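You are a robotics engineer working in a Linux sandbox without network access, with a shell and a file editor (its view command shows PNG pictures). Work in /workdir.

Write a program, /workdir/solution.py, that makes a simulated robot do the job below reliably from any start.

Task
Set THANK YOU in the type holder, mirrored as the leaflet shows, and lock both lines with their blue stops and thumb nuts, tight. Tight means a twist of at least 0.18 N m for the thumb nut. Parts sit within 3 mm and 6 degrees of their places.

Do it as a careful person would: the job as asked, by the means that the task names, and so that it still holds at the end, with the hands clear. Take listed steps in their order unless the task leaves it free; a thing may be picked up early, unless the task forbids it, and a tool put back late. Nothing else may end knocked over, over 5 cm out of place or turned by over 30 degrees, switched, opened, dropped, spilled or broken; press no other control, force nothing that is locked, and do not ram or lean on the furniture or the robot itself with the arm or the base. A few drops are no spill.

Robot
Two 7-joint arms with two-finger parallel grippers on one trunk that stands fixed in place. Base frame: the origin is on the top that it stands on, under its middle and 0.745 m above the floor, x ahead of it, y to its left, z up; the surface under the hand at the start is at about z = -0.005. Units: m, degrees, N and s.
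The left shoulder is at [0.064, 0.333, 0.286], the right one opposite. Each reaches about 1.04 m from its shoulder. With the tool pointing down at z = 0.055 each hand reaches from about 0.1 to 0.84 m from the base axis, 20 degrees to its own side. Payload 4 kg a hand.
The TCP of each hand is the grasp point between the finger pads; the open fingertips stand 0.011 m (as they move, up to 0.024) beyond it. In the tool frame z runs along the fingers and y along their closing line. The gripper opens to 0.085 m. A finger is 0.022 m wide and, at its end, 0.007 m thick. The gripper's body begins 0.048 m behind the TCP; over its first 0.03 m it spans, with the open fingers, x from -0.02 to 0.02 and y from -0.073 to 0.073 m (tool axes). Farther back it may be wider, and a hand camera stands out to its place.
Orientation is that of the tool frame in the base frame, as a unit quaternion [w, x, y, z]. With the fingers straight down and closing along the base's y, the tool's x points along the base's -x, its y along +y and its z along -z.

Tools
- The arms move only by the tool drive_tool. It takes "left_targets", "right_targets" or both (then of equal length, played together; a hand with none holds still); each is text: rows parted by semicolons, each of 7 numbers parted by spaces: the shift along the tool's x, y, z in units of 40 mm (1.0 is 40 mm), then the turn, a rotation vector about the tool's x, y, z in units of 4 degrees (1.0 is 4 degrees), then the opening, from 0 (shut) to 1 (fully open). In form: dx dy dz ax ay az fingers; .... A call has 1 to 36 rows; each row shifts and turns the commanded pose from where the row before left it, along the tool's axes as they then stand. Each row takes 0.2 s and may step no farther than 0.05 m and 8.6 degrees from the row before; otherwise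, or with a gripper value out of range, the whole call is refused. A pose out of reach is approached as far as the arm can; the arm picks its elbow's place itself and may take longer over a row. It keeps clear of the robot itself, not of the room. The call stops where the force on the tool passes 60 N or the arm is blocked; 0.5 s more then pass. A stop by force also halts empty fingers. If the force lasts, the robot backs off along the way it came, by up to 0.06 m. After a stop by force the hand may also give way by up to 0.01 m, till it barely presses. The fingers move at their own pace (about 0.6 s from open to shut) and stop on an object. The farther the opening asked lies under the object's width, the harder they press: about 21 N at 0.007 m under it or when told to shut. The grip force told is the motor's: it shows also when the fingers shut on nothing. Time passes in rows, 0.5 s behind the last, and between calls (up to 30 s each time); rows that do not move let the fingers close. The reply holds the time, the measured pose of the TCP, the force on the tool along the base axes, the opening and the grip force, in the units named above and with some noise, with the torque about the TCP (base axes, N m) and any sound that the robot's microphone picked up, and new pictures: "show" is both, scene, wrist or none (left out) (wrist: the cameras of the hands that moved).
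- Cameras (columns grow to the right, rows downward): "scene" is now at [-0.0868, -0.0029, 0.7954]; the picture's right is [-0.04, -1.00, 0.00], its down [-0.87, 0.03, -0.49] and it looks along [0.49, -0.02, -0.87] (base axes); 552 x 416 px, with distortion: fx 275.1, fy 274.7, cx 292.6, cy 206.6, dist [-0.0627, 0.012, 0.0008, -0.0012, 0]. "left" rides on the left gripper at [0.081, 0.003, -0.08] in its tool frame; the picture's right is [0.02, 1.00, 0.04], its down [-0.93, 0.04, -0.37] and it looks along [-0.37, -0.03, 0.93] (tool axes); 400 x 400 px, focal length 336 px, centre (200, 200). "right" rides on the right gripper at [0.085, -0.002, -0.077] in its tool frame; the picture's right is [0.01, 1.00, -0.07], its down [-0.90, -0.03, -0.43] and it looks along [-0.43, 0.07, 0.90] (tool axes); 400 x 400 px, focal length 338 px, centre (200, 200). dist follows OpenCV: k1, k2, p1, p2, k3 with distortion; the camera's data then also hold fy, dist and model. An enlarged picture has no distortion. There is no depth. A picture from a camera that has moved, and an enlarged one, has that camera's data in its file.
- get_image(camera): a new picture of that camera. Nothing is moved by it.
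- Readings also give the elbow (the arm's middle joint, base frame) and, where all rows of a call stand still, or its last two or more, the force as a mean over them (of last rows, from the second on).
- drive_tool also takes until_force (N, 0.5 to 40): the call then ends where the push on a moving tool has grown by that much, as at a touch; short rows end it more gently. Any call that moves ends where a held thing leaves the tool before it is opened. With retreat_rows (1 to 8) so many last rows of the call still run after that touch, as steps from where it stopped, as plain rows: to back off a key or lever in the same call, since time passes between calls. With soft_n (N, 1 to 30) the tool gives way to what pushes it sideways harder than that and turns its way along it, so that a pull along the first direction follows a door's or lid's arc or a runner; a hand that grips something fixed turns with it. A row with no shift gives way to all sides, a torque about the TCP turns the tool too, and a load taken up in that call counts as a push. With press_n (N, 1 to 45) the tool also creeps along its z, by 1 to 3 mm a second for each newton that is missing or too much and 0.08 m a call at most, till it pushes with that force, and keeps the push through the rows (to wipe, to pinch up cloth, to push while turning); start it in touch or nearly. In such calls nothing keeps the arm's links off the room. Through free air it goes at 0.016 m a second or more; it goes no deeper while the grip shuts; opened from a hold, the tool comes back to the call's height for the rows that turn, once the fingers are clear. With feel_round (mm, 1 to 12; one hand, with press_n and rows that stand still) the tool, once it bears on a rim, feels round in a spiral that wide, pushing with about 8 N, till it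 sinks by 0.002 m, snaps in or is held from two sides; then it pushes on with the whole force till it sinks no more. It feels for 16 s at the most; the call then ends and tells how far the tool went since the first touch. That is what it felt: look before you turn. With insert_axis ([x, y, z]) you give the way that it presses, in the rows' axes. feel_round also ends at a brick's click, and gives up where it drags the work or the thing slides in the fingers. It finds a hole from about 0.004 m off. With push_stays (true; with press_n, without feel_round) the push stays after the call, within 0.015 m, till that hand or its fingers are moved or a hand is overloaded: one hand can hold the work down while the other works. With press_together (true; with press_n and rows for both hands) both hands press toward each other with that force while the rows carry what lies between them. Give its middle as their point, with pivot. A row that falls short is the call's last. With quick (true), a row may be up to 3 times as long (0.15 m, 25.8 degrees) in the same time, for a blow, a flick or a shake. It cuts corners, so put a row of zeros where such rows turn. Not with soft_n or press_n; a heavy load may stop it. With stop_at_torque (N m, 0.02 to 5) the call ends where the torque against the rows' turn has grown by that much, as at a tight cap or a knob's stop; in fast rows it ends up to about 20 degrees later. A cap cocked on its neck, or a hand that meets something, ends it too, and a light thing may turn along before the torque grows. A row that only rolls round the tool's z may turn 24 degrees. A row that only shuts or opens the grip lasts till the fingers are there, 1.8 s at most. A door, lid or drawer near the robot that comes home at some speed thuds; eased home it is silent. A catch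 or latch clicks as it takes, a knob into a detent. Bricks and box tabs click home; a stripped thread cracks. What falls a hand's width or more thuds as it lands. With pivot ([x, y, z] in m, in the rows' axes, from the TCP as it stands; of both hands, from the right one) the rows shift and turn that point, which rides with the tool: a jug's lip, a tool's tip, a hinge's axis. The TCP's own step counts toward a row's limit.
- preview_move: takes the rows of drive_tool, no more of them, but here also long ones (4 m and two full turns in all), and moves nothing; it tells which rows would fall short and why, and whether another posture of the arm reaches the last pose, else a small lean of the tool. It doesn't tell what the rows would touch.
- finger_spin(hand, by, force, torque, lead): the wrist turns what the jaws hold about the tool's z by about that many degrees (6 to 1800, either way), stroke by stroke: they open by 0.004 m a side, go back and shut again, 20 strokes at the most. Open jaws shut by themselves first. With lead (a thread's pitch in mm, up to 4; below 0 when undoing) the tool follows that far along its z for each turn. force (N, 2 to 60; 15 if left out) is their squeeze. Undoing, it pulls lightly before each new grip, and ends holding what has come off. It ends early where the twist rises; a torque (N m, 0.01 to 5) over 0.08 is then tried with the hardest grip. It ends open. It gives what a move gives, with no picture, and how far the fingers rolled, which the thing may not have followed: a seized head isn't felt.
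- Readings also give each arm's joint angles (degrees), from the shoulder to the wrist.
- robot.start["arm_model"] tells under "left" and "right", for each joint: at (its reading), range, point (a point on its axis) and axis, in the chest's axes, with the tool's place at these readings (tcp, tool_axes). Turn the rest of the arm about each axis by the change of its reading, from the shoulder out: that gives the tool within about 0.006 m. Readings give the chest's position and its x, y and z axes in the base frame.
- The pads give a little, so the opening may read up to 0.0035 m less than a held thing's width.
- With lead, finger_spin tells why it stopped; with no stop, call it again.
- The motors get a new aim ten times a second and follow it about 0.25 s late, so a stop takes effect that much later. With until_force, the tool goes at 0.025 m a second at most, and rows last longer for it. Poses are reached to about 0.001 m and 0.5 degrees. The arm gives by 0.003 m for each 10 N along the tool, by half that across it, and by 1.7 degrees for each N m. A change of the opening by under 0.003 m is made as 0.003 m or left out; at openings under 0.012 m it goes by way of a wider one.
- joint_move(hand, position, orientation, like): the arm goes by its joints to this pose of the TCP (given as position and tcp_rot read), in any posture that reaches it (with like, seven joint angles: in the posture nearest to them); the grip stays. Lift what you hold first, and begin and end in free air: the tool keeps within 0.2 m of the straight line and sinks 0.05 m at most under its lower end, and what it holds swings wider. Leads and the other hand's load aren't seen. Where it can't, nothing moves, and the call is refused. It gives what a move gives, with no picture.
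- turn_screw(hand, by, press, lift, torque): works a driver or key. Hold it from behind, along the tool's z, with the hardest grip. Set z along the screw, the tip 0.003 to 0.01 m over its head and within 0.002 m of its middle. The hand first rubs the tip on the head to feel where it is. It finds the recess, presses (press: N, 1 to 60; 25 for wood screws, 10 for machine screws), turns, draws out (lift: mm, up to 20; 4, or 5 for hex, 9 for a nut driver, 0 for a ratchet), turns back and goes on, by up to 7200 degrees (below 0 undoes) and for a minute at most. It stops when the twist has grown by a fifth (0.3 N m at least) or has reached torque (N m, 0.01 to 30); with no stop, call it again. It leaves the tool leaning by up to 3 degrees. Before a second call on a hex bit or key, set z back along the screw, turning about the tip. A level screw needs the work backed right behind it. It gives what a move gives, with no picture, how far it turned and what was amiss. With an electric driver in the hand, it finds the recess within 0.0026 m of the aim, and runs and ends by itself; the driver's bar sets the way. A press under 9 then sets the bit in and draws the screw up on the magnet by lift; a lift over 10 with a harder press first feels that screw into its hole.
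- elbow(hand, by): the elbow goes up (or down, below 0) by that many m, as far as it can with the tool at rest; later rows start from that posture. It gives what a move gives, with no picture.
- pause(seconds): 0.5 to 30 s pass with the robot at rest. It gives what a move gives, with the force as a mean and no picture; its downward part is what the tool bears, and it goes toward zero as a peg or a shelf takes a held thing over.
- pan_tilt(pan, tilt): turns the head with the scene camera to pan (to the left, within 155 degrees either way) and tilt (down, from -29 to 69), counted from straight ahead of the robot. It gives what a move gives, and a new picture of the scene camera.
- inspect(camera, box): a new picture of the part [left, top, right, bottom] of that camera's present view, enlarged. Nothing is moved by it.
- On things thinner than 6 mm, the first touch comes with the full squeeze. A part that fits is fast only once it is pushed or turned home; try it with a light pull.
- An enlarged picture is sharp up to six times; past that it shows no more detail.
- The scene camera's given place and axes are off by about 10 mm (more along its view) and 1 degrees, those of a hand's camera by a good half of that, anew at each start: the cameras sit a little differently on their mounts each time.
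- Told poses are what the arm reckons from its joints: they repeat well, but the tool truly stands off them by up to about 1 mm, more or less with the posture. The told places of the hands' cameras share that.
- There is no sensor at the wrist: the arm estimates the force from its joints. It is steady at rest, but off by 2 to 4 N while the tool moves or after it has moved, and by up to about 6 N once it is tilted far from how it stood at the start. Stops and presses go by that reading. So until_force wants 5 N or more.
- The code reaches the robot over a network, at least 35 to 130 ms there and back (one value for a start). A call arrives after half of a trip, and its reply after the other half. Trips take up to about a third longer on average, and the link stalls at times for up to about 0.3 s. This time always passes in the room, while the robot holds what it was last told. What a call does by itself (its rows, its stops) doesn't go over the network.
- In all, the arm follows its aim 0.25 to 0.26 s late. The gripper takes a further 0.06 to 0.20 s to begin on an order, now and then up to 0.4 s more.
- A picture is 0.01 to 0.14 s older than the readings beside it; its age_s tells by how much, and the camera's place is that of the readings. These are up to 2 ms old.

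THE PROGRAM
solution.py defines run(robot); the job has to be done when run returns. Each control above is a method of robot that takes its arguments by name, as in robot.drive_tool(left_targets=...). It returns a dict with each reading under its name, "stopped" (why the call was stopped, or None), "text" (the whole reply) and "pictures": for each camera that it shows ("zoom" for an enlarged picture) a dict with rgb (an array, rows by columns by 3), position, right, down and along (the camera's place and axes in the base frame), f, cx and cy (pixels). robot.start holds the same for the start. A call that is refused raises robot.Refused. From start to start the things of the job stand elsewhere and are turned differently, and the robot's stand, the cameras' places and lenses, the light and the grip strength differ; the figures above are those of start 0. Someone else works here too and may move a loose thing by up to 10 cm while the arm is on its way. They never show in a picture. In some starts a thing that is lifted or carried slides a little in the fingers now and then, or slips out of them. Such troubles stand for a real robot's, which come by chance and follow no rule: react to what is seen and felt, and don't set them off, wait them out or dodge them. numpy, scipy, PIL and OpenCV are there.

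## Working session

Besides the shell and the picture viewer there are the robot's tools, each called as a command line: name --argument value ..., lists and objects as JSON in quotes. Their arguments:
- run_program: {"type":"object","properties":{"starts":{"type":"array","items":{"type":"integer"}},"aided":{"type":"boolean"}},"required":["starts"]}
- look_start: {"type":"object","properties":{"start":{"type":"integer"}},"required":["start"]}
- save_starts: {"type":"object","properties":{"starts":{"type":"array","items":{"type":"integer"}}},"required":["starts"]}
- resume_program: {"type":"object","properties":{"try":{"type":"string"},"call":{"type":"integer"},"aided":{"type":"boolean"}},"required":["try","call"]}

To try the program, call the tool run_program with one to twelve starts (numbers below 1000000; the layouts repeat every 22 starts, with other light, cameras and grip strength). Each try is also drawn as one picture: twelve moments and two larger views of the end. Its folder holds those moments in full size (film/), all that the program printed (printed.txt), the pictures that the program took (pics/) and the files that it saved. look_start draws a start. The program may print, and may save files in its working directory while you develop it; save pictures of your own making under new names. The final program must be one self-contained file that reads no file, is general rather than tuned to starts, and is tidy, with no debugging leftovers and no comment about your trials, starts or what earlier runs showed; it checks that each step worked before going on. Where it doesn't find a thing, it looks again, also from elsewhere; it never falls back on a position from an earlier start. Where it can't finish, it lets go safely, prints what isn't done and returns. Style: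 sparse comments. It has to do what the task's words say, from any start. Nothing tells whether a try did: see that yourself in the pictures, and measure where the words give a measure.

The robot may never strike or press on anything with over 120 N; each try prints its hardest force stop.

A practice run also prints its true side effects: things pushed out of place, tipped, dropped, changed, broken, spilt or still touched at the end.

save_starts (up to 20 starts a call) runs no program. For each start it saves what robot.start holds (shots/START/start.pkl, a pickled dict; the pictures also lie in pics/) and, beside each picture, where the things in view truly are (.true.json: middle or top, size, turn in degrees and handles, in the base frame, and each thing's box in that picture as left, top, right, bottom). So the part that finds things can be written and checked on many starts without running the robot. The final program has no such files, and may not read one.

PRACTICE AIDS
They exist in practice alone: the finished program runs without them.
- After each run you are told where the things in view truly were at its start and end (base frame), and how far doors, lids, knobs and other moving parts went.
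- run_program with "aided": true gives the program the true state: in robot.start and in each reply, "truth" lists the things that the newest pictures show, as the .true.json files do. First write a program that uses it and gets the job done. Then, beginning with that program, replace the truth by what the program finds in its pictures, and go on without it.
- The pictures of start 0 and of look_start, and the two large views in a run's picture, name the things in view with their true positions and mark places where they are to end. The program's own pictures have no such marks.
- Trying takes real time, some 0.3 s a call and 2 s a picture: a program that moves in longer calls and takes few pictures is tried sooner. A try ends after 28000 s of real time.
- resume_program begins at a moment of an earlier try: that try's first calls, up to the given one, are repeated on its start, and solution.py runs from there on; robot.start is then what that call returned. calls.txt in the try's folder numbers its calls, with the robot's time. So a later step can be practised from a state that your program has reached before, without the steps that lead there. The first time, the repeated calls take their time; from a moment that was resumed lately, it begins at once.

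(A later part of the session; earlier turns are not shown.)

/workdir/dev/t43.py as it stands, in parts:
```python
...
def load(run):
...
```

```bash
cd /workdir && ls runs | tail -14 && cat runs/049_start134/printed.txt | head -30; cat runs/049_start134/calls.txt | cut -c1-600; python3 - <<'E'
import pickle,glob,numpy as np
np.set_printoptions(precision=3,suppress=True,linewidth=200)
for f in sorted(glob.glob('shots/*/start.pkl'),key=lambda f:int(f.split('/')[1])):
    s=pickle.load(open(f,'rb'))
    print(f.split('/')[1], s['left_position'], s['left_joint angles'], s['right_position'], s['right_joint angles'])
s=pickle.load(open('shots/134/start.pkl','rb'))
print(s['arm_model']['left']['range'])
E
```

```text
048_start58
048_start63
049_start132
049_start133
049_start134
049_start135
049_start136
049_start137
049_start139
049_start140
049_start141
049_start142
049_start145
049_start204
Stopped because it found no way there; nothing moved. Not done: nothing is set.
1 0.1 s get_image
2 1.2 s drive_tool
3 3.3 s drive_tool
0 [0.4471, 0.3089, 0.2783] [56.5, 24.6, 76.6, 99.2, -24.7, 76.0, -154.8] [0.4443, -0.1167, 0.2937] [7.2, 21.9, -31.5, 85.3, 11.6, 76.1, 140.4]
1 [0.3737, -0.044, 0.2555] [44.0, 27.3, -9.3, 80.9, 4.4, 72.3, 126.4] [0.2081, -0.7819, 0.2881] [-56.9, 24.4, 23.3, 80.4, -9.6, 77.2, -99.5]
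2 [0.3748, -0.034, 0.3449] [49.7, 23.4, 1.1, 69.7, -0.4, 86.9, 131.4] [0.4174, -0.5258, 0.3486] [-7.7, 13.4, 27.8, 84.7, -6.3, 83.3, -144.4]
3 [0.374, -0.0399, 0.3437] [50.4, 24.0, 1.5, 69.0, -0.6, 87.1, 131.0] [0.3638, -0.519, 0.3386] [-9.3, 6.5, 26.0, 94.2, -2.8, 80.0, -144.4]
4 [0.5432, -0.0144, 0.3348] [32.6, 42.5, -8.3, 39.2, 5.6, 98.5, 142.2] [0.5095, -0.5298, 0.2599] [0.1, 30.1, 39.8, 80.9, -19.3, 75.9, -139.4]
5 [0.3746, -0.0331, 0.3521] [51.4, 23.2, 4.1, 68.8, -1.6, 88.1, 132.3] [0.4805, -0.5794, 0.2685] [-13.5, 27.4, 27.8, 80.3, -12.8, 75.4, -138.2]
6 [0.4367, 0.5907, 0.2904] [-19.7, 21.9, 22.4, 83.5, -8.4, 76.3, -137.4] [0.375, 0.0327, 0.3426] [49.7, 23.2, 1.3, 70.5, -0.5, 86.2, 131.6]
7 [0.3728, -0.0506, 0.2551] [45.0, 27.7, -8.6, 80.1, 4.2, 72.5, 126.1] [0.4665, -0.5903, 0.2432] [-17.4, 27.3, 23.9, 84.5, -11.4, 70.6, -137.2]
8 [0.4518, 0.4308, 0.3244] [4.3, 13.4, 24.4, 88.8, -5.6, 79.0, -159.3] [0.499, -0.3353, 0.2442] [-35.3, 30.4, -53.7, 91.2, 25.5, 71.4, 157.2]
9 [0.5358, -0.0912, 0.2688] [43.9, 49.7, 8.5, 36.7, -6.5, 93.9, 141.2] [0.4322, -0.5123, 0.2572] [2.7, 19.3, 39.2, 96.5, -12.9, 68.8, -140.3]
10 [0.4155, 0.4703, 0.3394] [20.5, 12.4, 53.2, 91.0, -10.0, 81.6, -146.5] [0.3733, 0.0443, 0.3458] [50.0, 24.5, 0.1, 68.0, -0.1, 87.6, 130.1]
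11 [0.3757, -0.0215, 0.2452] [32.5, 27.3, -23.9, 85.1, 11.4, 70.0, 122.1] [0.0616, -0.6754, 0.3136] [-85.0, 5.6, 5.6, 99.4, -0.6, 75.1, -89.3]
12 [0.453, -0.0741, 0.3521] [31.5, 41.0, -38.8, 45.3, 24.7, 99.6, 121.6] [0.1644, -0.6537, 0.3183] [-98.9, 6.4, -29.7, 98.6, 3.2, 75.8, -111.4]
13 [0.3761, -0.0112, 0.2688] [31.4, 25.2, -23.9, 83.7, 10.4, 73.3, 123.8] [0.411, -0.5657, 0.3084] [-14.5, 16.7, 26.6, 87.9, -7.6, 77.3, -138.3]
14 [0.4456, 0.3124, 0.2989] [-39.7, 19.9, -57.5, 93.7, 17.3, 75.7, 159.5] [0.4994, -0.3357, 0.2442] [-38.1, 33.0, -59.8, 91.1, 29.5, 73.2, 153.5]
15 [0.5406, -0.0486, 0.28] [28.2, 47.8, -29.7, 43.1, 21.5, 92.9, 132.0] [0.2086, -0.7816, 0.2974] [-48.3, 25.8, 37.5, 79.4, -15.6, 80.0, -94.3]
16 [0.538, -0.0762, 0.3086] [40.1, 49.1, -0.7, 30.5, 0.5, 100.4, 139.6] [0.4102, -0.5441, 0.2858] [-4.9, 16.6, 35.6, 93.5, -10.0, 73.1, -137.8]
17 [0.3717, -0.0587, 0.2718] [48.5, 27.6, -4.3, 76.8, 2.0, 75.7, 127.2] [0.4044, -0.4927, 0.3321] [15.8, 12.3, 51.9, 92.2, -9.8, 80.3, -142.9]
18 [0.373, -0.05, 0.2539] [43.3, 27.9, -11.3, 80.3, 5.5, 72.2, 125.0] [0.4037, -0.547, 0.2952] [-6.8, 15.5, 33.6, 92.8, -8.8, 74.4, -138.1]
19 [0.3719, -0.056, 0.2546] [45.9, 28.2, -8.1, 79.4, 4.0, 72.7, 125.8] [0.3729, -0.5487, 0.3478] [-14.8, 9.6, 24.9, 89.1, -4.1, 82.1, -140.1]
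20 [0.406, 0.4906, 0.3053] [15.0, 13.3, 50.5, 96.1, -10.6, 75.5, -142.6] [0.3728, 0.0548, 0.296] [51.2, 26.3, 0.7, 74.2, -0.3, 79.5, 129.5]
21 [0.4305, 0.6175, 0.2948] [-28.3, 22.7, 14.6, 80.5, -5.7, 77.5, -136.8] [0.3752, 0.029, 0.3201] [52.1, 23.2, 5.6, 74.7, -2.3, 82.2, 133.4]
22 [0.4574, 0.2922, 0.2741] [-34.4, 23.5, -56.4, 94.6, 20.3, 73.0, 154.2] [0.4538, -0.0734, 0.351] [27.9, 22.1, -8.0, 71.0, 2.9, 87.0, 144.6]
23 [0.5434, -0.0056, 0.3186] [32.3, 41.1, -6.2, 44.7, 4.1, 94.4, 143.3] [0.2073, -0.7813, 0.294] [-52.4, 24.8, 30.8, 79.9, -12.6, 78.7, -96.7]
24 [0.3757, -0.0264, 0.2448] [50.7, 25.5, 3.7, 85.1, -1.7, 69.4, 133.2] [0.4396, -0.5774, 0.2727] [-17.4, 21.9, 23.0, 86.9, -8.8, 72.9, -138.5]
25 [0.3729, -0.0503, 0.251] [45.0, 27.8, -8.5, 80.7, 4.2, 71.7, 126.1] [0.4753, -0.5267, 0.2739] [1.8, 25.2, 41.4, 85.9, -16.9, 75.3, -138.8]
26 [0.5376, -0.0782, 0.2998] [40.3, 49.0, -0.1, 32.3, 0.1, 98.7, 139.6] [0.4483, -0.6042, 0.2596] [-21.5, 25.3, 21.3, 84.1, -9.4, 72.3, -136.2]
27 [0.3739, -0.042, 0.2686] [48.2, 26.1, -2.3, 79.8, 1.1, 74.2, 129.4] [0.4146, -0.542, 0.3074] [-6.4, 15.9, 33.0, 89.9, -8.8, 76.9, -139.7]
28 [0.3968, 0.555, 0.2844] [-13.8, 15.2, 26.2, 94.3, -7.0, 72.2, -138.6] [0.3754, 0.0225, 0.2571] [47.2, 24.7, -1.2, 84.1, 0.5, 71.2, 131.5]
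29 [0.4526, -0.0829, 0.3429] [47.5, 37.6, 2.9, 46.3, -1.8, 96.2, 134.6] [0.467, -0.5698, 0.2428] [-13.1, 26.2, 26.6, 86.8, -12.2, 69.7, -138.6]
30 [0.4654, 0.4381, 0.2416] [23.1, 24.3, 54.6, 97.9, -21.1, 68.7, -143.1] [0.4986, -0.3349, 0.2436] [-33.0, 28.8, -49.1, 91.4, 22.7, 70.3, 159.6]
31 [0.5434, -0.0103, 0.3221] [32.5, 41.7, -6.9, 42.9, 4.6, 95.6, 142.8] [0.3537, -0.5178, 0.3534] [-8.7, 4.8, 26.7, 93.3, -2.2, 82.4, -144.5]
32 [0.4355, 0.5402, 0.2571] [-3.4, 21.0, 36.3, 93.6, -13.1, 69.6, -137.5] [0.3759, 0.0194, 0.2613] [47.1, 24.2, -0.9, 84.1, 0.4, 71.7, 131.9]
33 [0.5426, -0.0166, 0.3229] [35.4, 42.1, -0.2, 41.6, 0.0, 96.4, 144.5] [0.2068, -0.7811, 0.2507] [-60.0, 25.4, 18.5, 85.2, -8.3, 70.7, -100.4]
34 [0.5432, -0.0007, 0.325] [30.8, 40.8, -9.3, 44.3, 6.1, 95.3, 142.8] [0.4139, -0.601, 0.2965] [-25.7, 19.6, 17.0, 85.0, -5.8, 76.2, -136.9]
35 [0.5405, -0.056, 0.2844] [38.9, 45.9, 0.6, 41.3, -0.4, 92.8, 141.5] [0.4106, -0.6328, 0.2717] [-34.3, 22.7, 9.9, 84.6, -4.0, 73.0, -135.5]
36 [0.5147, 0.4136, 0.2957] [16.7, 24.7, 42.1, 82.4, -16.6, 79.1, -154.2] [0.4994, -0.3354, 0.2442] [-35.3, 30.5, -53.6, 91.2, 25.5, 71.4, 157.1]
37 [0.5425, -0.0374, 0.3183] [37.5, 44.4, 0.8, 38.1, -0.5, 97.4, 143.0] [0.3753, -0.5021, 0.3495] [0.7, 6.7, 33.9, 92.5, -3.8, 82.0, -146.5]
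38 [0.5408, -0.0516, 0.3228] [37.9, 46.4, -1.4, 33.3, 1.0, 100.3, 141.3] [0.4015, -0.5276, 0.3381] [-9.0, 11.8, 26.8, 88.4, -5.4, 81.1, -143.8]
39 [0.3761, -0.0023, 0.2772] [42.0, 22.2, -6.2, 84.4, 2.4, 73.5, 131.6] [0.1699, -0.6626, 0.3141] [-52.3, 6.1, 22.1, 99.1, -2.4, 75.2, -105.1]
40 [0.4536, -0.0764, 0.3456] [45.4, 37.0, -1.0, 47.0, 0.6, 96.0, 133.9] [0.4314, -0.6168, 0.2411] [-25.7, 25.2, 18.1, 87.4, -8.1, 68.7, -134.8]
41 [0.376, -0.0156, 0.2562] [39.4, 24.8, -12.1, 84.9, 5.4, 70.8, 127.8] [0.4199, -0.4575, 0.3325] [26.6, 13.8, 59.2, 92.2, -12.0, 80.8, -146.2]
42 [0.4346, 0.6143, 0.2873] [-21.1, 23.8, 24.8, 81.6, -10.0, 76.8, -133.6] [0.3743, 0.0384, 0.2857] [49.6, 25.1, 0.3, 78.1, -0.1, 76.9, 130.7]
43 [0.416, 0.4695, 0.3003] [29.6, 18.1, 68.3, 97.0, -17.3, 76.6, -138.2] [0.452, 0.0817, 0.2776] [46.7, 37.4, 0.9, 58.5, -0.6, 84.1, 134.0]
44 [0.4521, 0.3014, 0.2623] [-38.3, 24.9, -60.5, 97.1, 22.8, 71.5, 152.7] [0.4479, -0.1032, 0.289] [10.0, 23.1, -29.9, 84.1, 11.6, 75.8, 139.2]
45 [0.5362, -0.0864, 0.2945] [42.2, 49.7, 4.5, 31.7, -3.5, 98.6, 140.2] [0.2086, -0.7817, 0.2524] [-58.8, 25.6, 20.1, 84.8, -9.0, 71.2, -100.1]
46 [0.5436, -0.0031, 0.2808] [30.5, 41.0, -9.4, 52.0, 6.2, 87.4, 142.0] [0.4931, -0.5203, 0.3146] [4.4, 26.3, 45.8, 77.7, -18.7, 83.6, -139.7]
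47 [0.3744, -0.0361, 0.3468] [50.0, 23.6, 1.3, 69.2, -0.5, 87.2, 131.3] [0.3756, -0.5024, 0.3356] [1.8, 7.1, 35.3, 94.7, -4.2, 79.5, -146.1]
48 [0.451, -0.0901, 0.3023] [48.1, 38.0, 2.8, 53.0, -1.7, 89.1, 134.1] [0.44, -0.4702, 0.2797] [16.8, 18.4, 50.2, 95.7, -14.7, 72.8, -143.6]
49 [0.3693, -0.0703, 0.3512] [55.8, 26.9, 6.5, 63.2, -2.9, 90.0, 130.1] [0.1706, -0.6622, 0.3484] [-62.0, 5.1, 10.9, 93.6, -1.0, 81.3, -106.9]
50 [0.4489, 0.4769, 0.3126] [5.7, 16.4, 35.8, 88.7, -9.7, 78.1, -149.1] [0.3761, 0.0108, 0.2514] [47.0, 23.7, 0.0, 86.7, -0.1, 69.4, 133.1]
51 [0.3745, -0.0308, 0.268] [41.2, 25.7, -11.8, 81.3, 5.2, 73.7, 126.7] [0.413, -0.6288, 0.2833] [-32.1, 22.2, 12.2, 83.3, -4.8, 75.0, -135.4]
52 [0.2951, 0.7312, 0.299] [-52.4, 22.0, 11.1, 80.6, -4.2, 77.8, -116.4] [0.4987, -0.3361, 0.2445] [44.2, 35.5, 74.4, 94.1, -34.9, 77.6, -144.8]
53 [0.4516, -0.084, 0.2648] [46.9, 37.9, 1.0, 60.0, -0.6, 82.1, 134.0] [0.4634, -0.593, 0.2929] [-14.0, 25.8, 30.8, 78.6, -13.2, 79.0, -135.4]
54 [0.4223, 0.504, 0.3474] [1.2, 13.2, 35.1, 86.0, -7.6, 83.2, -145.8] [0.3721, 0.0579, 0.2751] [50.9, 27.2, -0.3, 76.7, 0.1, 76.0, 128.8]
55 [0.3687, -0.0749, 0.3421] [54.6, 27.5, 3.7, 63.9, -1.7, 88.7, 128.8] [0.0684, -0.8051, 0.289] [-73.0, 24.5, 25.1, 80.2, -10.4, 77.6, -81.8]
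56 [0.3724, -0.053, 0.3464] [52.1, 25.3, 2.5, 66.6, -1.1, 88.2, 130.2] [0.3609, -0.4989, 0.3399] [0.2, 4.5, 32.6, 96.4, -2.5, 79.6, -147.1]
57 [0.3759, -0.0017, 0.2482] [30.0, 25.3, -24.3, 87.6, 10.8, 69.4, 124.0] [0.2093, -0.7818, 0.2705] [-56.3, 25.1, 23.9, 82.6, -10.2, 74.4, -99.1]
58 [0.4772, 0.4532, 0.3451] [13.2, 19.4, 43.3, 80.4, -13.2, 85.4, -150.3] [0.499, -0.3352, 0.2442] [-35.1, 30.3, -53.2, 91.2, 25.2, 71.3, 157.4]
59 [0.4524, -0.0795, 0.3158] [47.2, 36.9, 2.5, 52.5, -1.5, 90.6, 134.8] [0.4485, -0.6036, 0.2467] [-22.2, 25.8, 20.1, 85.5, -9.2, 70.3, -136.4]
60 [0.4507, -0.09, 0.2502] [48.1, 38.8, 2.4, 61.0, -1.5, 80.2, 134.0] [0.3947, -0.5183, 0.2944] [-5.5, 11.9, 29.7, 96.8, -6.1, 72.8, -143.5]
61 [0.5422, -0.036, 0.28] [28.2, 46.0, -24.9, 45.4, 17.6, 91.5, 134.2] [0.2095, -0.7815, 0.2482] [-56.9, 26.0, 22.8, 85.4, -10.4, 70.6, -98.9]
62 [0.376, -0.019, 0.3428] [49.4, 21.9, 2.7, 72.5, -1.0, 85.6, 133.2] [0.4314, -0.5606, 0.266] [-10.7, 20.7, 30.1, 91.0, -10.8, 71.1, -137.4]
63 [0.3747, -0.0354, 0.2588] [41.7, 26.4, -11.6, 81.8, 5.5, 72.3, 126.2] [0.4921, -0.5411, 0.3063] [-0.5, 27.0, 42.1, 77.1, -17.9, 82.5, -138.2]
64 [0.4448, 0.6072, 0.2783] [-23.8, 24.2, 18.6, 81.9, -7.7, 75.1, -137.2] [0.376, 0.0069, 0.2566] [45.8, 23.3, -1.4, 86.4, 0.6, 70.3, 132.8]
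65 [0.4564, 0.5982, 0.2839] [-18.4, 25.1, 24.7, 80.3, -10.5, 76.9, -136.5] [0.3756, 0.0173, 0.2879] [47.4, 22.9, -0.2, 81.0, 0.1, 76.0, 132.3]
66 [0.5579, 0.3713, 0.2455] [22.8, 33.5, 47.2, 81.2, -24.7, 75.9, -154.4] [0.3717, -0.0582, 0.3063] [31.0, 15.7, -13.2, 88.8, 3.6, 75.9, 135.5]
67 [0.3697, -0.0711, 0.347] [54.2, 27.1, 3.7, 63.5, -1.8, 89.4, 129.1] [0.2071, -0.7817, 0.3051] [-54.3, 24.2, 27.9, 78.2, -11.2, 80.3, -98.0]
68 [0.3762, -0.009, 0.2521] [38.6, 24.4, -12.3, 86.4, 5.4, 69.8, 128.3] [0.4451, -0.6074, 0.2491] [-22.7, 25.6, 20.2, 85.5, -9.2, 70.5, -136.1]
69 [0.376, -0.0081, 0.2428] [38.4, 24.7, -12.4, 87.7, 5.5, 68.2, 128.3] [0.3882, -0.5978, 0.3232] [-27.2, 15.8, 16.4, 85.3, -4.5, 79.5, -136.1]
70 [0.4539, -0.0701, 0.2645] [45.7, 36.6, 0.8, 62.5, -0.5, 80.9, 135.1] [0.4029, -0.5585, 0.2777] [-13.2, 16.5, 27.3, 94.0, -7.9, 71.4, -138.0]
71 [0.4531, -0.0765, 0.353] [46.0, 37.1, 0.4, 45.3, -0.2, 97.6, 134.3] [0.1711, -0.6624, 0.3131] [-55.6, 6.2, 18.2, 99.1, -2.0, 75.1, -105.8]
72 [0.4208, 0.6285, 0.311] [-24.9, 22.7, 22.7, 78.5, -8.7, 80.6, -132.5] [0.3732, 0.0469, 0.2413] [49.7, 27.6, -0.6, 82.5, 0.3, 69.9, 129.6]
73 [0.3759, -0.0139, 0.2506] [39.1, 24.9, -12.2, 85.9, 5.4, 69.8, 127.9] [0.4239, -0.6216, 0.3004] [-25.7, 22.5, 20.0, 80.4, -7.7, 78.4, -134.3]
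74 [0.4274, 0.3365, 0.3073] [121.5, -44.5, 75.4, 98.4, 42.8, 94.0, 132.1] [0.4989, -0.3353, 0.2443] [34.5, 26.5, 52.6, 93.8, -22.1, 70.7, -157.4]
75 [0.5412, -0.0512, 0.3004] [38.6, 45.7, 1.1, 38.8, -0.8, 95.6, 142.0] [0.453, -0.6011, 0.2517] [-21.2, 25.9, 20.8, 84.6, -9.5, 71.2, -136.8]
76 [0.434, 0.4524, 0.291] [29.9, 20.3, 66.3, 96.3, -19.1, 76.0, -140.2] [0.3757, 0.0239, 0.2506] [48.4, 25.1, 0.5, 84.7, -0.2, 70.2, 132.1]
77 [0.5424, -0.0202, 0.2993] [35.8, 42.1, -0.1, 46.0, 0.1, 91.9, 144.2] [0.2075, -0.7811, 0.3032] [-55.2, 24.1, 26.3, 78.4, -10.6, 80.0, -98.6]
78 [0.3749, -0.0356, 0.3364] [53.5, 23.5, 7.2, 71.3, -2.9, 85.3, 133.4] [0.173, -0.6606, 0.331] [-55.9, 5.4, 17.2, 96.6, -1.6, 78.3, -106.6]
79 [0.4534, -0.0815, 0.3467] [45.1, 37.7, -2.9, 45.5, 1.9, 96.7, 132.9] [0.4217, -0.4879, 0.2789] [10.4, 15.9, 44.5, 97.3, -11.7, 71.6, -143.0]
81 [0.4529, -0.0775, 0.3517] [46.6, 37.1, 1.8, 45.6, -1.1, 97.3, 134.8] [0.4435, -0.6079, 0.2536] [-22.7, 25.3, 20.4, 85.1, -9.1, 71.1, -135.8]
82 [0.5405, -0.0565, 0.2851] [39.0, 46.0, 1.1, 41.1, -0.8, 93.0, 141.7] [0.4801, -0.4987, 0.2937] [8.2, 24.1, 45.8, 84.8, -17.3, 78.4, -141.5]
83 [0.4536, -0.0753, 0.3463] [46.4, 36.9, 1.7, 47.0, -0.9, 96.2, 134.8] [0.3931, -0.4894, 0.2919] [10.1, 11.0, 43.4, 99.9, -7.9, 72.2, -144.8]
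84 [0.3749, -0.0312, 0.2556] [33.8, 27.6, -23.6, 82.4, 11.2, 72.2, 121.6] [0.3987, -0.4931, 0.2985] [11.2, 11.9, 45.7, 98.0, -8.9, 73.7, -143.6]
110 [0.3879, 0.2472, 0.3005] [-47.1, 30.5, -92.1, 100.8, 30.8, 81.7, 129.8] [0.4489, -0.1035, 0.3161] [12.3, 21.8, -26.7, 80.2, 9.8, 80.2, 141.1]
111 [0.5375, -0.0798, 0.3044] [41.9, 49.3, 5.2, 30.7, -4.0, 100.0, 140.8] [0.167, -0.6624, 0.329] [-57.0, 5.4, 17.1, 96.9, -1.7, 77.9, -105.6]
112 [0.5377, -0.0789, 0.296] [41.0, 48.9, 2.1, 33.1, -1.6, 98.0, 140.1] [0.4783, -0.5815, 0.2795] [-10.6, 27.5, 33.2, 79.1, -14.9, 77.7, -136.1]
113 [0.5437, -0.0103, 0.3052] [32.4, 41.4, -6.7, 46.5, 4.4, 92.2, 142.7] [0.3716, -0.5484, 0.3291] [-13.7, 10.0, 26.1, 92.2, -4.5, 78.8, -139.7]
114 [0.3687, -0.0735, 0.3435] [54.4, 27.3, 3.7, 63.8, -1.7, 88.9, 128.9] [0.4394, -0.4633, 0.2979] [24.2, 19.2, 60.1, 93.9, -17.3, 76.7, -141.7]
115 [0.5384, -0.0723, 0.2895] [40.8, 47.8, 2.9, 36.6, -2.1, 95.6, 141.0] [0.4424, -0.6084, 0.2687] [-23.1, 24.5, 20.0, 83.3, -8.5, 73.6, -136.1]
116 [0.4368, 0.6129, 0.2527] [-30.1, 24.6, 10.4, 85.4, -4.4, 70.4, -138.5] [0.3764, 0.0048, 0.2773] [45.4, 22.3, -1.6, 84.1, 0.6, 73.7, 132.9]
117 [0.3761, -0.0097, 0.2382] [49.4, 24.3, 3.7, 88.4, -1.6, 67.3, 134.6] [0.3794, -0.4674, 0.3182] [1.6, 5.6, 28.0, 99.1, -2.7, 75.9, -153.0]
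118 [0.4206, 0.3451, 0.2954] [118.1, -41.9, 78.1, 101.0, 40.7, 89.5, 135.6] [0.4991, -0.3353, 0.244] [42.6, 33.1, 69.7, 94.1, -31.9, 75.6, -147.7]
119 [0.541, -0.0495, 0.2921] [38.4, 45.3, 0.9, 41.2, -0.6, 93.6, 142.2] [0.4271, -0.6192, 0.252] [-27.3, 24.3, 16.5, 86.5, -7.2, 70.2, -135.2]
120 [0.4531, 0.4903, 0.2884] [4.8, 18.7, 37.5, 90.7, -11.7, 74.5, -145.8] [0.3758, 0.026, 0.32] [48.4, 22.9, 0.2, 75.0, -0.1, 81.9, 131.7]
121 [0.5386, -0.0714, 0.3208] [40.0, 49.0, 0.4, 28.4, -0.3, 102.6, 140.3] [0.062, -0.6759, 0.3361] [-82.1, 4.9, 8.7, 96.0, -0.7, 79.1, -89.2]
122 [0.5361, -0.0872, 0.2865] [42.1, 49.6, 3.7, 33.5, -2.8, 96.9, 140.0] [0.401, -0.5076, 0.2951] [7.6, 13.4, 44.3, 96.9, -9.7, 73.6, -141.3]
123 [0.5358, -0.0896, 0.2473] [43.8, 49.4, 7.8, 41.1, -5.9, 89.7, 141.3] [0.4195, -0.4702, 0.3289] [22.5, 14.5, 56.8, 91.7, -12.1, 80.7, -144.2]
125 [0.5368, -0.0804, 0.3137] [41.2, 49.8, 2.4, 28.1, -1.8, 102.2, 140.1] [0.2103, -0.7814, 0.2802] [-59.2, 24.4, 19.3, 81.3, -8.1, 75.7, -101.2]
126 [0.3726, -0.051, 0.2805] [52.6, 26.3, 3.6, 77.0, -1.7, 76.7, 130.9] [0.4497, -0.4803, 0.3199] [15.5, 18.8, 51.4, 87.7, -14.8, 80.6, -143.3]
128 [0.5433, -0.0092, 0.3373] [35.0, 41.7, -0.1, 39.7, 0.3, 98.6, 145.1] [0.3775, -0.568, 0.2506] [-23.1, 15.4, 17.9, 99.9, -5.1, 65.5, -137.5]
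129 [0.3717, -0.0571, 0.348] [52.7, 25.7, 3.0, 65.6, -1.3, 88.7, 129.9] [0.386, -0.4938, 0.3195] [3.9, 8.5, 36.2, 96.4, -5.2, 76.7, -146.7]
130 [0.4266, 0.6232, 0.2665] [-24.0, 24.3, 22.4, 84.4, -9.4, 73.1, -132.7] [0.3762, 0.0133, 0.2777] [47.1, 23.0, -0.2, 82.9, 0.1, 74.1, 132.8]
131 [0.4569, 0.4898, 0.3303] [4.3, 17.7, 36.9, 83.9, -10.6, 81.9, -147.2] [0.3709, 0.0639, 0.2632] [52.1, 28.2, 0.9, 77.3, -0.5, 74.5, 128.7]
134 [0.4536, -0.0742, 0.3486] [59.6, 38.3, 34.8, 47.9, 159.0, -98.5, -34.2] [0.4903, -0.5707, 0.252] [-11.1, 28.9, 29.4, 81.4, -14.3, 73.4, -138.4]
[[-175.0, 175.0], [-126.0, 126.0], [-175.0, 175.0], [2.0, 145.0], [-175.0, 175.0], [-117.0, 117.0], [-175.0, 175.0]]
```

```bash
cd /workdir && sed -n 1,175p dev/src/h_plan.py; cat dev/fliptest.py; cat dev/ed.py
```

```text
# ---------------------------------------------------------------- planning

PICK_PLAY, RELEASE_PLAY, SPIN_PLAY, LEAST_PLAY = 11 * MM, 7 * MM, 6 * MM, 4 * MM
BACK_OFF = frame(-0.055 * Z)
OVERLOOKS = frame([(-0.035, 0, -0.09), (-0.02, 0.04, -0.08), (-0.02, -0.04, -0.08),
                   (0, 0, -0.12), (0.04, 0, -0.09)])
ACROSS_Y = np.eye(3)
ACROSS = ACROSS_Y, turn(Z, 90), turn(X, 90)


def handy(tools):
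    """Whether the tool leans little enough, and has its fingers more beside than over each other."""
    return (lean_of(tools) < 63) & (abs(tools[..., 2, 1]) < 0.7)


def over_table(tools, gap):
    fingers, hand = (Obstacles(0).clearance(tools, balls)
                     for balls in (finger_balls(gap), hand_balls(gap + PICK_PLAY)))
    return handy(tools) & (fingers > 2.2 * MM) & (hand > 8.6 * MM)


def pick_gaps(part, width):
    """The openings with which the fingers hold a part and reach round it."""
    return width, width + (LEAST_PLAY if part.cramped else PICK_PLAY)


def variety(tools, costs):
    """Which grip is the cheapest for each way that the tool can point, the best first."""
    order = np.argsort(costs)[:np.isfinite(costs).sum()]
    _, firsts = np.unique(np.round(tools[order, :3, :3], 2).reshape(-1, 9), axis=0, return_index=True)
    return order[np.sort(firsts)]


class Grips:
    """Ways to hold a part across one of its axes: tool poses in its frame, and their costs."""

    def __init__(self, shape, across):
        half = abs(shape.half @ across)
        self.width = 2 * half[1]
        u, v = np.meshgrid(*(np.arange(0.35 * MM - h, h, 0.7 * MM) for h in half[::2]))
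        face = np.column_stack([u.ravel(), 0 * u.ravel(), v.ravel()])
        solid, side = Obstacles(-1, shape.boxes), (half[1] - 0.02 * MM) * Y
        face = face[np.all(solid.distance(np.stack([face + side, face - side]) @ across.T) < 0, 0)]
        grid = np.meshgrid(np.arange(-15, 15.1, 1.5), np.arange(6, 23, 1.2))
        shift, depth = np.reshape(grid, (2, -1, 1)) * MM
        tools, costs = [], []
        for axes in turn(Y, np.arange(0, 360, 10)):
            x, _, z = (face @ axes).T
            touched = (abs(x - x.mean() - shift) < FINGER_HALF_WIDTH) & (z < z.min() + depth - MM)
            weights = touched / np.maximum(touched.sum(1, keepdims=True), 1)
            spread = np.sqrt(abs(weights @ (x ** 2 + z ** 2) - (weights @ x) ** 2 - (weights @ z) ** 2)) / MM
            lever = (weights @ x - x.mean()) / MM
            off_centre = abs(lever - shift[:, 0] / MM)
            lacking = np.maximum(min(100, len(face) / 3) - touched.sum(1), 0)
            cost = 0.1 * off_centre ** 2 + 24 * np.maximum(off_centre - 6.5, 0)
            cost += 0.2 * abs(lever) + 0.4 * lacking
            good = (touched.sum(1) >= 36) & (off_centre < 8.5)
            places = (x.mean() + shift) * X + (z.min() + depth - tip_reach(self.width)) * Z
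            for flip in turn(Z, [0, 180]):
                tools.append(frame(axes=across @ axes) @ frame(places[good], flip))
                costs.append(60 / spread[good] + cost[good])
        self.tools, self.costs = np.concatenate(tools), np.concatenate(costs)


@dataclass(eq=False)
class Slot:
    """A part's place in the holder's frame, and the part once it is there. Where the hand cannot get to
    the place, the part is left short of it, and the next ones push it home. A nut is raised till run down."""

    shape: Shape
    line: int
    pose: np.ndarray
    part: Sighting = None
    short: float = 0.0
    raised: float = 0.0
    tight: bool = False

    @property
    def on_stud(self):
        return self.shape.name in ("stop", "nut")

    def present_pose(self):
        return shifted(self.pose, self.raised * Z - self.short * X)

    def __str__(self):
        return f"the {self.shape.name} of line {self.line + 1}"


def make_slots(shapes, scale):
    """All places, in the leaflet's order: spacing blocks, letters, stops, nuts."""
    blocks, letters, stops, nuts = [], [], [], []
    for line, names in enumerate(LINES):
        end = np.array([0, CHANNEL_Y[line], -CHANNEL_DEPTH]) * scale * MM
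        stud = end + STUD_X[line] * scale * MM * X
        for name in names:
            shape = shapes[name]
            slot = Slot(shape, line, frame(end + shape.half * [-1, 0, 1]))
            (blocks if shape.is_block else letters).append(slot)
            end = end - (2 * shape.half[0] + 0.05 * MM) * X
        stop, nut = BLOCK_HEIGHT / 2 * Z - STOP_HOLE * X, (STOP_PLATE + NUT_HEIGHT / 2) * Z
        stops.append(Slot(shapes["stop"], line, frame(stud + stop * scale * MM)))
        nuts.append(Slot(shapes["nut"], line, frame(stud + nut * scale * MM)))
    return blocks + letters + stops + nuts


@dataclass(eq=False)
class Plan:
    """Which arm holds a part how, and where the part goes: into a slot, or onto the table."""

    cost: float
    arm: Arm
    grip: np.ndarray
    width: float
    goal: np.ndarray
    slot: Slot = None
    short: float = 0.0
    sweep: np.ndarray = None
    taker: Arm = None


def cheapest(plans):
    possible = (plan for plan in plans if plan and np.isfinite(plan.cost))
    return min(possible, key=lambda plan: plan.cost, default=None)


class World:
    """What is known of the table, and the plans that follow from it."""

    def __init__(self, arms):
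        self.arms = arms
        self.table, self.scale = TALLEST, USUAL_SCALE
        self.holder = self.holder_model = self.map = None
        self.shapes, self.slots, self.parts, self.leaflet, self.board = {}, [], [], [], []
        self.feet = [box((-0.053, 0.053), (-0.053, 0.053), (-0.02, 0.003), frame(arm.base)) for arm in arms]
        self.failures, self.refuted, self.shunned = [], [], []
        self._grips, self._rests = {}, {}

    def grips(self, shape, across=ACROSS_Y):
        key = shape.name, across.tobytes()
        if key not in self._grips:
            self._grips[key] = Grips(shape, across)
        return self._grips[key]

    def rests(self, shape):
        """How a part can be put on the table: the cost of the moves that it then takes to right it, its pose
        and grips for the first move. Where the table is in the fingers' way, it is let go just over it."""
        if shape not in self._rests:
            turns = (frame(axes=rest) @ twin for twin in shape.symmetries for rest in shape.rests)
            turns = {tuple(np.round(pose[2], 2) + 0): pose for pose in turns}.values()
            poses = [shifted(pose, (drop - shape.foot(pose)) * Z) for drop in (0, 7 * MM) for pose in turns]
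            grips = [self.grips(shape, across) for across in ACROSS]
            tools, costs = map(np.concatenate, zip(*((each.tools, each.costs) for each in grips)))
            puts = np.block([[over_table(pose @ each.tools, each.width) for each in grips] for pose in poses])
            takes = np.tile(puts[:len(turns)], (2, 1))
            moving = np.array([not shape.is_upright(pose) for pose in poses])
            efforts, dropping = 300 * moving, np.repeat([0, 200], len(turns))
            for _ in range(4):
                efforts = dropping + moving * (150 + np.where(takes @ puts.T, efforts, 900).min(1))
            onward = [tools[variety(tools, np.where(fit & puts[efforts < effort].any(0), costs, np.inf))]
                      for fit, effort in zip(takes, efforts - dropping)]
            self._rests[shape] = sorted(zip(efforts, poses, onward), key=lambda rest: rest[0])
        return self._rests[shape]

    def loose_parts(self):
        return [part for part in self.parts if all(slot.part is not part for slot in self.slots)]

    def filled(self, line):
        return [slot for slot in self.slots if slot.part and slot.line == line]

    def all_found(self):
        wanted = Counter(slot.shape.name for slot in self.slots)
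        missing = wanted - Counter(part.shape.name for part in self.parts if part.legible)
        unread = sum(not part.legible for part in self.parts)


def run(robot):
    job = Job(_Spy(robot))
    try:
        job.get_ready()
        for arm in job.arms:
            job.use(arm)
            for h0, j5, h1, lean in ((90, 170, 15, (0, 0)), (-90, 170, -150, (20, 0)), (90, -170, 160, (-20, 10)), (-90, -170, -8, (0, -20))):
                tool = from_polar(arm.base, [0, 0.31, 0.45, 0, -60, h0])
                job.travel(tool)
                like = arm.joints.copy()
                like[4:] = j5, -like[5], wrap(like[6] + 180)
                q = np.roll(Rotation.from_matrix(tool[:3, :3]).as_quat(), 1)
                try:
                    arm.read(job.robot.joint_move(hand=arm.side, position=tool[:3, 3].tolist(), orientation=q.tolist(), like=like.tolist()))
                    job.follow_route(from_polar(arm.base, [-20 * arm.sign, 0.5, 0.36, *lean, h1]), None)
                except (Setback, robot.Refused) as e:
                    print("prep", e)
                before = np.round(arm.joints)
                job.travel(from_polar(arm.base, [10 * arm.sign, 0.45, 0.36, 0, 0, -h1 / 2]))
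                print(arm.side, before, "->", np.round(arm.joints))
    except Exception:
        print(_tb.format_exc()[-600:])
import glob
def sub(old,new,count=1):
    hits=[f for f in sorted(glob.glob('/workdir/dev/src/*.py')) if old in open(f).read()]
    assert len(hits)==1,(hits,old[:80])
    s=open(hits[0]).read();assert s.count(old)==count,(s.count(old),old[:80])
    open(hits[0],'w').write(s.replace(old,new))
def between(start,end,new):
    """replace from start up to (not including) end"""
    hits=[f for f in sorted(glob.glob('/workdir/dev/src/*.py')) if start in open(f).read()]
    assert len(hits)==1,(hits,start[:80])
    s=open(hits[0]).read();assert s.count(start)==1,start
    i=s.index(start);j=s.index(end,i+len(start)) if end else len(s)
    open(hits[0],'w').write(s[:i]+new+s[j:])
```

```bash
cd /workdir && cat dev/trace.py; cat dev/sum.sh dev/lg.sh
```

```text
# ---- development tracing
import time as _time, pickle as _pickle, functools as _ft, traceback as _tb
np.set_printoptions(suppress=True, precision=4, linewidth=200)
_log = open("log.txt", "w", buffering=1)
_state = dict(depth=0, calls=0, t=0.0, n=0, truth={})


def LOG(*a):
    print(f"[{_state['calls']:4d} {_state['t']:6.0f}s]" + "  " * _state["depth"], *a, file=_log)


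def _fmt(v):
    if isinstance(v, Sighting):
        name = getattr(v.shape, "name", "model")
        return (f"<{name} {np.round(v.place * 1e3, 1)} yaw{bearing(v.pose[:3, 0]):.1f} tilt{np.degrees(np.arccos(np.clip(v.pose[2, 2], -1, 1))):.0f}"
                f" s{v.share:.2f} m{v.merit:.0f}{'' if v.legible else ' illegible'}>")
    if isinstance(v, Plan):
        g = "" if v.grip is None else f" grip{np.round(v.grip[:3, 3] * 1e3, 1)} lean{lean_of(v.grip):.0f}"
        return f"<plan {v.arm.side} c{v.cost:.0f}{g} -> {v.slot or 'table ' + (str(np.round(v.goal[:3, 3], 3)) if v.goal is not None else '')}>"
    if isinstance(v, Arm):
        return v.side
    if isinstance(v, Shape):
        return v.name
    if isinstance(v, View):
        return f"view{getattr(v, 'tag', '')}"
    if isinstance(v, np.ndarray) and v.shape == (4, 4):
        return f"pose{np.round(v[:3, 3] * 1e3, 1)}h{bearing(v[:3, 0]):.1f}l{min(lean_of(v), 180 - lean_of(v)):.1f}"
    if isinstance(v, np.ndarray):
        return str(np.round(v, 4)) if v.size < 8 else f"arr{v.shape}"
    if isinstance(v, (list, tuple)):
        return "[" + ", ".join(_fmt(x) for x in v[:4]) + (f"..{len(v)}" if len(v) > 4 else "") + "]"
    if isinstance(v, (float, np.floating)):
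        return f"{v:.4g}"
    if callable(v) or type(v).__name__ == "dict_values":
        return "."
    return str(v)[:150]


def _trace(owner, name, extra=None):
    f = owner[name] if isinstance(owner, dict) else getattr(owner, name)
    skip = 0 if isinstance(owner, dict) else 1

    @_ft.wraps(f)
    def g(*a, **k):
        head = f"{name}({', '.join(_fmt(x) for x in list(a[skip:]) + list(k.values()) if not isinstance(x, (Plan, Sighting)))})"
        _state.setdefault("pending", []).append([head, _state["depth"], False])
        for p in _state["pending"][:-1]:
            if not p[2]:
                d, _state["depth"] = _state["depth"], p[1]
                LOG(p[0])
                _state["depth"], p[2] = d, True
        _state["depth"] += 1
        t0 = _time.process_time()
        try:
            r = f(*a, **k)
        except BaseException as e:
            _state["depth"] -= 1
            p = _state["pending"].pop()
            LOG(("< " + name if p[2] else head), "!!", type(e).__name__, str(e)[:200])
            raise
        _state["depth"] -= 1
        p = _state["pending"].pop()
        dt = _time.process_time() - t0
        x = extra(r, *a) if extra else ""
        if not p[2] or r is not None or x:
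            LOG(("< " + name if p[2] else head), "=", _fmt(r), x, f"({dt:.1f}s)" if dt > 1 else "")
        return r
    if isinstance(owner, dict):
        owner[name] = g
    else:
        setattr(owner, name, g)


def _keep(name):
    f = getattr(Arm, name)

    def g(self, *a, **k):
        v = f(self, *a, **k)
        v.tag = _state["calls"]
        d = {key: x for key, x in v.__dict__.items() if key not in ("_tones", "rgb")}
        d["png"] = cv2.imencode(".png", v.rgb)[1]
        d.update(tool=self.pose, opening=self.opening, side=self.side, fix=self.fix)
        _pickle.dump(d, open(f"v{v.tag:04d}.pkl", "wb"))
        return v
    setattr(Arm, name, g)


_keep("photo"), _keep("close_up")
_fit = Model.fit
for _n in "get_ready use look find_holder find_leaflet survey overlook read_letter find search_holder".split():
    _trace(Scout, _n)
_trace(Scout, "travel", lambda r, s, *a: f"j{np.round(s.arm.joints).astype(int)}")
_trace(Scout, "note_leaflet")
_trace(Arm, "take_posture", lambda r, s, *a: f"j{np.round(s.joints).astype(int)}")
_trace(Scout, "calibrate", lambda r, s: f"fix{np.round(s.arm.fix[:3, 3] * 1e3, 1)} {np.round(Rotation.from_matrix(s.arm.fix[:3, :3]).as_rotvec(degrees=True), 2)} holder {_fmt(s.arm.holder)}")
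for _n in "audit advance choose_plan make_room approach set_in put_down recover tighten stand_clear".split():
    _trace(Job, _n)
_arm = lambda r, s, *a: f"at {_fmt(s.arm.pose)} F{np.round(s.arm.force, 1)} open{s.arm.opening * 1e3:.1f}"
for _n in "reach_in pick lower".split():
    _trace(Job, _n, _arm)
_trace(Job, "check_hold", lambda r, s, *a: f"grip {_fmt(s.plan.grip)}")
_stroke = Job.stroke


def _stroke_logged(self, plan, swing, **k):
    r = _stroke(self, plan, swing, **k)
    extra = ""
    if "truth" in self.robot.start and swing < 5:
        t = [t for t in self.robot.get_image(camera=self.arm.side)["truth"] if "nut" in t["name"] and length(np.array(t["centre"]) - plan.goal[:3, 3]) < 0.02]
        extra = f"yaw{t[0]['yaw']:.0f}" if t else "yaw?"
    LOG("stroke", ("S" if r else "s") if k else "p", f"g{_state.get('grip', 0):.1f} T{_state.get('twist', 0):.2f} z{self.arm.pose[2, 3] * 1e3:.1f} c{np.round(plan.goal[:3, 3] * 1e3, 1)}", extra)
    return r


_set_gap = Arm.set_gap


def _set_gap_logged(self, gap):
    before, _state["grip"] = _state["last"][self.side + "_ft_torque"][2], _state["last"][self.side + "_grip_force"]
    _set_gap(self, gap)
    _state["twist"] = before - _state["last"][self.side + "_ft_torque"][2]


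Arm.set_gap = _set_gap_logged
_drive = Arm.drive


def _drive_logged(self, poses, *a, **k):
    try:
        return _drive(self, poses, *a, **k)
    except Setback as e:
        if "fell short" in str(e):
            LOG("SHORT", _fmt(self.pose), "goal", _fmt(poses[-1]), np.round(self.joints).astype(int))
        raise


Arm.drive = _drive_logged
_trace(Scout, "nut_height")
Job.stroke = _stroke_logged
_trace(Scout, "identify")
_trace(Job, "close_line", _arm)
_settle, _cs = settle, Scout.check_slot


def _check_slot(self, slot, view, *a):
    got = []
    slot.shape.fit = lambda views, pose, *b: got.append((pose, _fit(slot.shape, views, pose, *b))) or got[-1][1]
    try:
        r = _cs(self, slot, view, *a)
    finally:
        del slot.shape.fit
    place, found = got[-2][0], max(got, key=lambda g: g[1].merit)[1]
    LOG("SLOT", slot, f"view{view.tag}", r, np.round((view.at_height(found.place, place[2, 3]) - place[:3, 3]) @ place[:3, :3] * 1e3, 2)[:2], f"dz{(found.place[2] - place[2, 3]) * 1e3:.1f} a{angle_between(found.pose, place):.1f} s{found.share:.2f} short{slot.short * 1e3:.1f}")
    return r


Scout.check_slot = _check_slot


class _Spy:
    def __init__(self, robot):
        self._r, self.start, self.Refused = robot, robot.start, robot.Refused

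    def __getattr__(self, name):
        f = getattr(self._r, name)

        def g(**k):
            _state["calls"] += 1
            try:
                r = f(**k)
            except self.Refused as e:
                LOG("REFUSED", name, str(e)[:300])
                raise
            _state["t"] = r.get("time_s", _state["t"])
            if "left_grip_force" in r:
                _state["last"] = r
            if r.get("stopped"):
                LOG("STOPPED", name, r["stopped"])
            for line in r["text"].splitlines():
                if any(w in line.lower() for w in ("sound", "heard", "thud", "click", "short", "microphone")):
                    LOG("TEXT", line[:200])
            return r
        return g


_run = run
_Job_init = Job.__init__


def _init(self, robot):
    _state["job"] = self
    _Job_init(self, robot)


Job.__init__ = _init


def run(robot):
    try:
        _run(_Spy(robot))
    except Exception:
        LOG(_tb.format_exc())
        print(_tb.format_exc()[-600:])
    LOG("cpu", _time.process_time())


_trace(Scout, "feel_holder", _arm)
_trace(Arm, "feel", lambda r, s, *a: f"F{np.round(s.force, 1)} open{s.opening * 1e3:.1f}")
#!/bin/bash
# anomalies of the last run of each start
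for s in "$@"; do d=$(ls -d /workdir/runs/*_start$s | tail -1); echo "== $s $(grep -o 'calibrate = [0-9.]*' $d/log.txt | head -1) $(tail -1 $d/log.txt | cut -c1-24)"
grep -E '!!|= False|SLOT.*False|REFUSED|TEXT|-> table|choose_plan.*None|Error|< search_holder|< read_letter' $d/log.txt | grep -vE '< advance|put_down =|< survey|< set_in !!|< pick !!.*met some|< approach !!.*(clear way|stopped|short)|< audit' | sed -E 's/  */ /g; s/ spacing block//g; s/ of line//g; s/\(the readings.*//; s/; the commanded.*//; s/(lower|travel|reach_in)\([^=!]*/\1 /; s/ at pose.*//; s/stopped in row [0-9]* \(.* hand\): //; s/Setback //; s/grip\[[^]]*\] //; s/ [0-9]*s\]/]/; s/\([0-9.]*s\)//' | cut -c1-${W:-110} | tail -n +${S:-1} | head -${N:-12}; done
#!/bin/bash
# lg.sh start from to
d=$(ls -d /workdir/runs/*_start$1 | tail -1)
awk -F'[][ ]+' -v a=$2 -v b=$3 '$2>=a && $2<=b' $d/log.txt | grep -vE "use\(|stroke|identify.*None|STOPPED.*changed by|look|pick\(\)|set_in\(\)|< advance|approach\(|recover\(\)$|put_down\(\)|${X:-zzz}" | sed -E 's/  */ /g; s/ [0-9]*s\]/]/; s/\([0-9.]*s\)//; s/pose//g; s/identify\([^=]*/id /; s/ spacing block//g; s/; the commanded.*//; s/out of reach, approached as far as the arm can//; s/= None//; s/, arr\([0-9, ]*\)//; s/Setback //; s/stopped in row [0-9]* \([a-z]* hand\): //' | cut -c1-${W:-150} | head -${N:-40}
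```

```bash
cd /workdir && sed -n 175,240p dev/src/h_plan.py; grep -n "TALLEST" dev/src/*.py; du -sh shots runs; df -h . | tail -1
```

```text
        unread = sum(not part.legible for part in self.parts)
        return set(missing) <= set(LETTERS) and missing.total() <= unread

    def over_holder(self, point, margin):
        bounds = np.array([FLANGE_X, BODY_Y]) * self.scale * MM
        offset = apply(inverse(self.holder), point)[:2] - bounds.mean(1)
        return all(abs(offset) < np.ptp(bounds, axis=1) / 2 + [margin, max(margin, 0)])

    def grounded(self, part, view, doubt):
        """A part's pose, moved along the line of sight onto the nearest thing that could bear it."""
        foot, poses = part.shape.foot(part.pose), []
        top, board = self.holder[2, 3], Obstacles(-1, self.board)
        channel = top - CHANNEL_DEPTH * self.scale * MM
        for level, bears in ((self.table, lambda place: True),
                             (self.table + BOARD_HEIGHT, lambda place: board.distance(place) < 0.022),
                             (top, lambda place: self.over_holder(place, 0)),
                             (channel, lambda place: self.over_holder(place, 0))):
            place = view.at_height(part.place, part.place[2] + level - foot)
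            if bears(place) and abs(level - max(foot, self.table)) < doubt:
                poses.append(frame(place, part.pose[:3, :3]))
        return min(poses, key=lambda pose: abs(pose[2, 3] - part.place[2]), default=part.pose)

    def part_boxes(self, *without):
        return [item for part in self.parts if part not in without
                for item in moved(part.pose, part.shape.boxes)]

    def rods(self, arm, column=0.055):
        """The arms' columns, the head's mast and the other arm."""
        rods = [(0 * Z, 0.3 * Z, 0.05), (0.3 * Z, np.array([-0.14, 0, 0.85]), 0.06)]
        for other in self.arms:
            rods += [(other.base, other.base + 0.3 * Z, column)] + other.rods() * (other is not arm)
        return rods

    def screens(self, arm, tool):
        """What may block the view of a hand's camera, but for the hand."""
        _, elbow, wrist = elbow_up(arm.base, tool)
        own = [(arm.base + SHOULDER_Z * Z, elbow, 0.06), (elbow, wrist, 0.05)]
        return self.leaflet + self.feet + [rod_box(*rod) for rod in self.rods(arm, 0.047) + own]

    def obstacles(self, arm, *without):
        boxes = self.leaflet + self.feet + self.board + self.part_boxes(*without)
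        if self.holder_model:
            boxes += moved(shifted(self.holder, MM * Z), self.holder_model.boxes)
        return Obstacles(self.table + 1.5 * MM, boxes, self.rods(arm))

    def costs(self, arm, tools, gaps, obstacles, lean_cost):
        """How awkward it is to stand at each tool pose and to come and go from there."""
        flat = tools.reshape(-1, 4, 4)
        lean = lean_of(flat)
        cost = np.where(handy(flat), lean_cost * lean * (1 + (lean / 60) ** 3), np.inf)
        close = obstacles.near(flat[:, :3, 3].mean(0), np.ptp(flat[:, :3, 3], axis=0).max() / 2 + 0.05)

        def table(poses):
            room = Obstacles(obstacles.table).clearance(poses, finger_balls(gaps[0])[::6])
            return np.where(room > 0, 0, np.inf)

        def fingers(poses):
            room = np.min([close.clearance(poses, finger_balls(gap)) for gap in gaps], 0) / MM
            return np.where(room > 0.6, 2.5 * np.maximum(2.5 - room, 0), np.inf)

        def hand(poses):
            room = obstacles.arm_clearance(arm.base, poses, max(gaps)) / MM
            return np.where(room > 7, 0.5 * np.maximum(22 - room, 0), np.inf)

        def failed(poses):
            return sum(25 * (length(poses[:, :3, 3] - pose[:3, 3]) < 0.06) * (angle_between(poses, pose) < 8)
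dev/src/f_room.py:6:BOARD_HEIGHT, TALLEST = 8 * MM, 0.3
dev/src/g_arm.py:27:        self.park = from_polar(self.base, [110 * self.sign, 0.4, TALLEST + 0.15, 0, 0, 0])
dev/src/h_plan.py:133:        self.table, self.scale = TALLEST, USUAL_SCALE
dev/src/i_look.py:27:            polar[2] = max(polar[2], TALLEST + 0.08)
dev/src/i_look.py:29:            polar[1:3] = 0.4, TALLEST + 0.15
dev/src/i_look.py:58:                tool = from_polar(arm.base, [swing, 0.31, TALLEST + 0.15, 0, *attitude])
dev/src/j_job.py:369:                polar[1:5] = 0.4, TALLEST + 0.1, 0, 0
248M	shots
14G	runs
/dev/vda        252G   16G   66G  20% /
```

save_starts --starts '[500,501,502,503,504,505,506,507,508,509,510,511,512,513,514,515,516,517,518,519]'

```text
shots/500: start.pkl, pics/000_scene.true.json, pics/000_right.true.json, pics/000_left.true.json
shots/501: start.pkl, 
shots/502: start.pkl, pics/000_scene.true.json, pics/000_right.true.json, pics/000_left.true.json
shots/503: start.pkl, pics/000_scene.true.json, pics/000_right.true.json, pics/000_left.true.json
shots/504: start.pkl, pics/000_scene.true.json, pics/000_right.true.json, pics/000_left.true.json
shots/505: start.pkl, pics/000_scene.true.json, pics/000_right.true.json, pics/000_left.true.json
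shots/506: start.pkl, pics/000_scene.true.json, pics/000_right.true.json, pics/000_left.true.json
shots/507: start.pkl, pics/000_scene.true.json, pics/000_right.true.json, pics/000_left.true.json
shots/508: start.pkl, pics/000_scene.true.json, pics/000_right.true.json, pics/000_left.true.json
shots/509: start.pkl, pics/000_scene.true.json, pics/000_right.true.json, pics/000_left.true.json
shots/510: start.pkl, pics/000_scene.true.json, pics/000_right.true.json, pics/000_left.true.json
shots/511: start.pkl, pics/000_scene.true.json, pics/000_right.true.json, pics/000_left.true.json
shots/512: start.pkl, pics/000_scene.true.json, pics/000_right.true.json, pics/000_left.true.json
shots/513: start.pkl, pics/000_scene.true.json, pics/000_right.true.json, pics/000_left.true.json
shots/514: start.pkl, pics/000_scene.true.json, pics/000_right.true.json, pics/000_left.true.json
shots/515: start.pkl, pics/000_scene.true.json, pics/000_right.true.json, pics/000_left.true.json
shots/516: start.pkl, pics/000_scene.true.json, pics/000_right.true.json, pics/000_left.true.json
shots/517: start.pkl, pics/000_scene.true.json, pics/000_right.true.json, pics/000_left.true.json
shots/518: start.pkl, pics/000_scene.true.json, pics/000_right.true.json, pics/000_left.true.json
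shots/519: start.pkl, pics/000_scene.true.json, pics/000_right.true.json, pics/000_left.true.json
```

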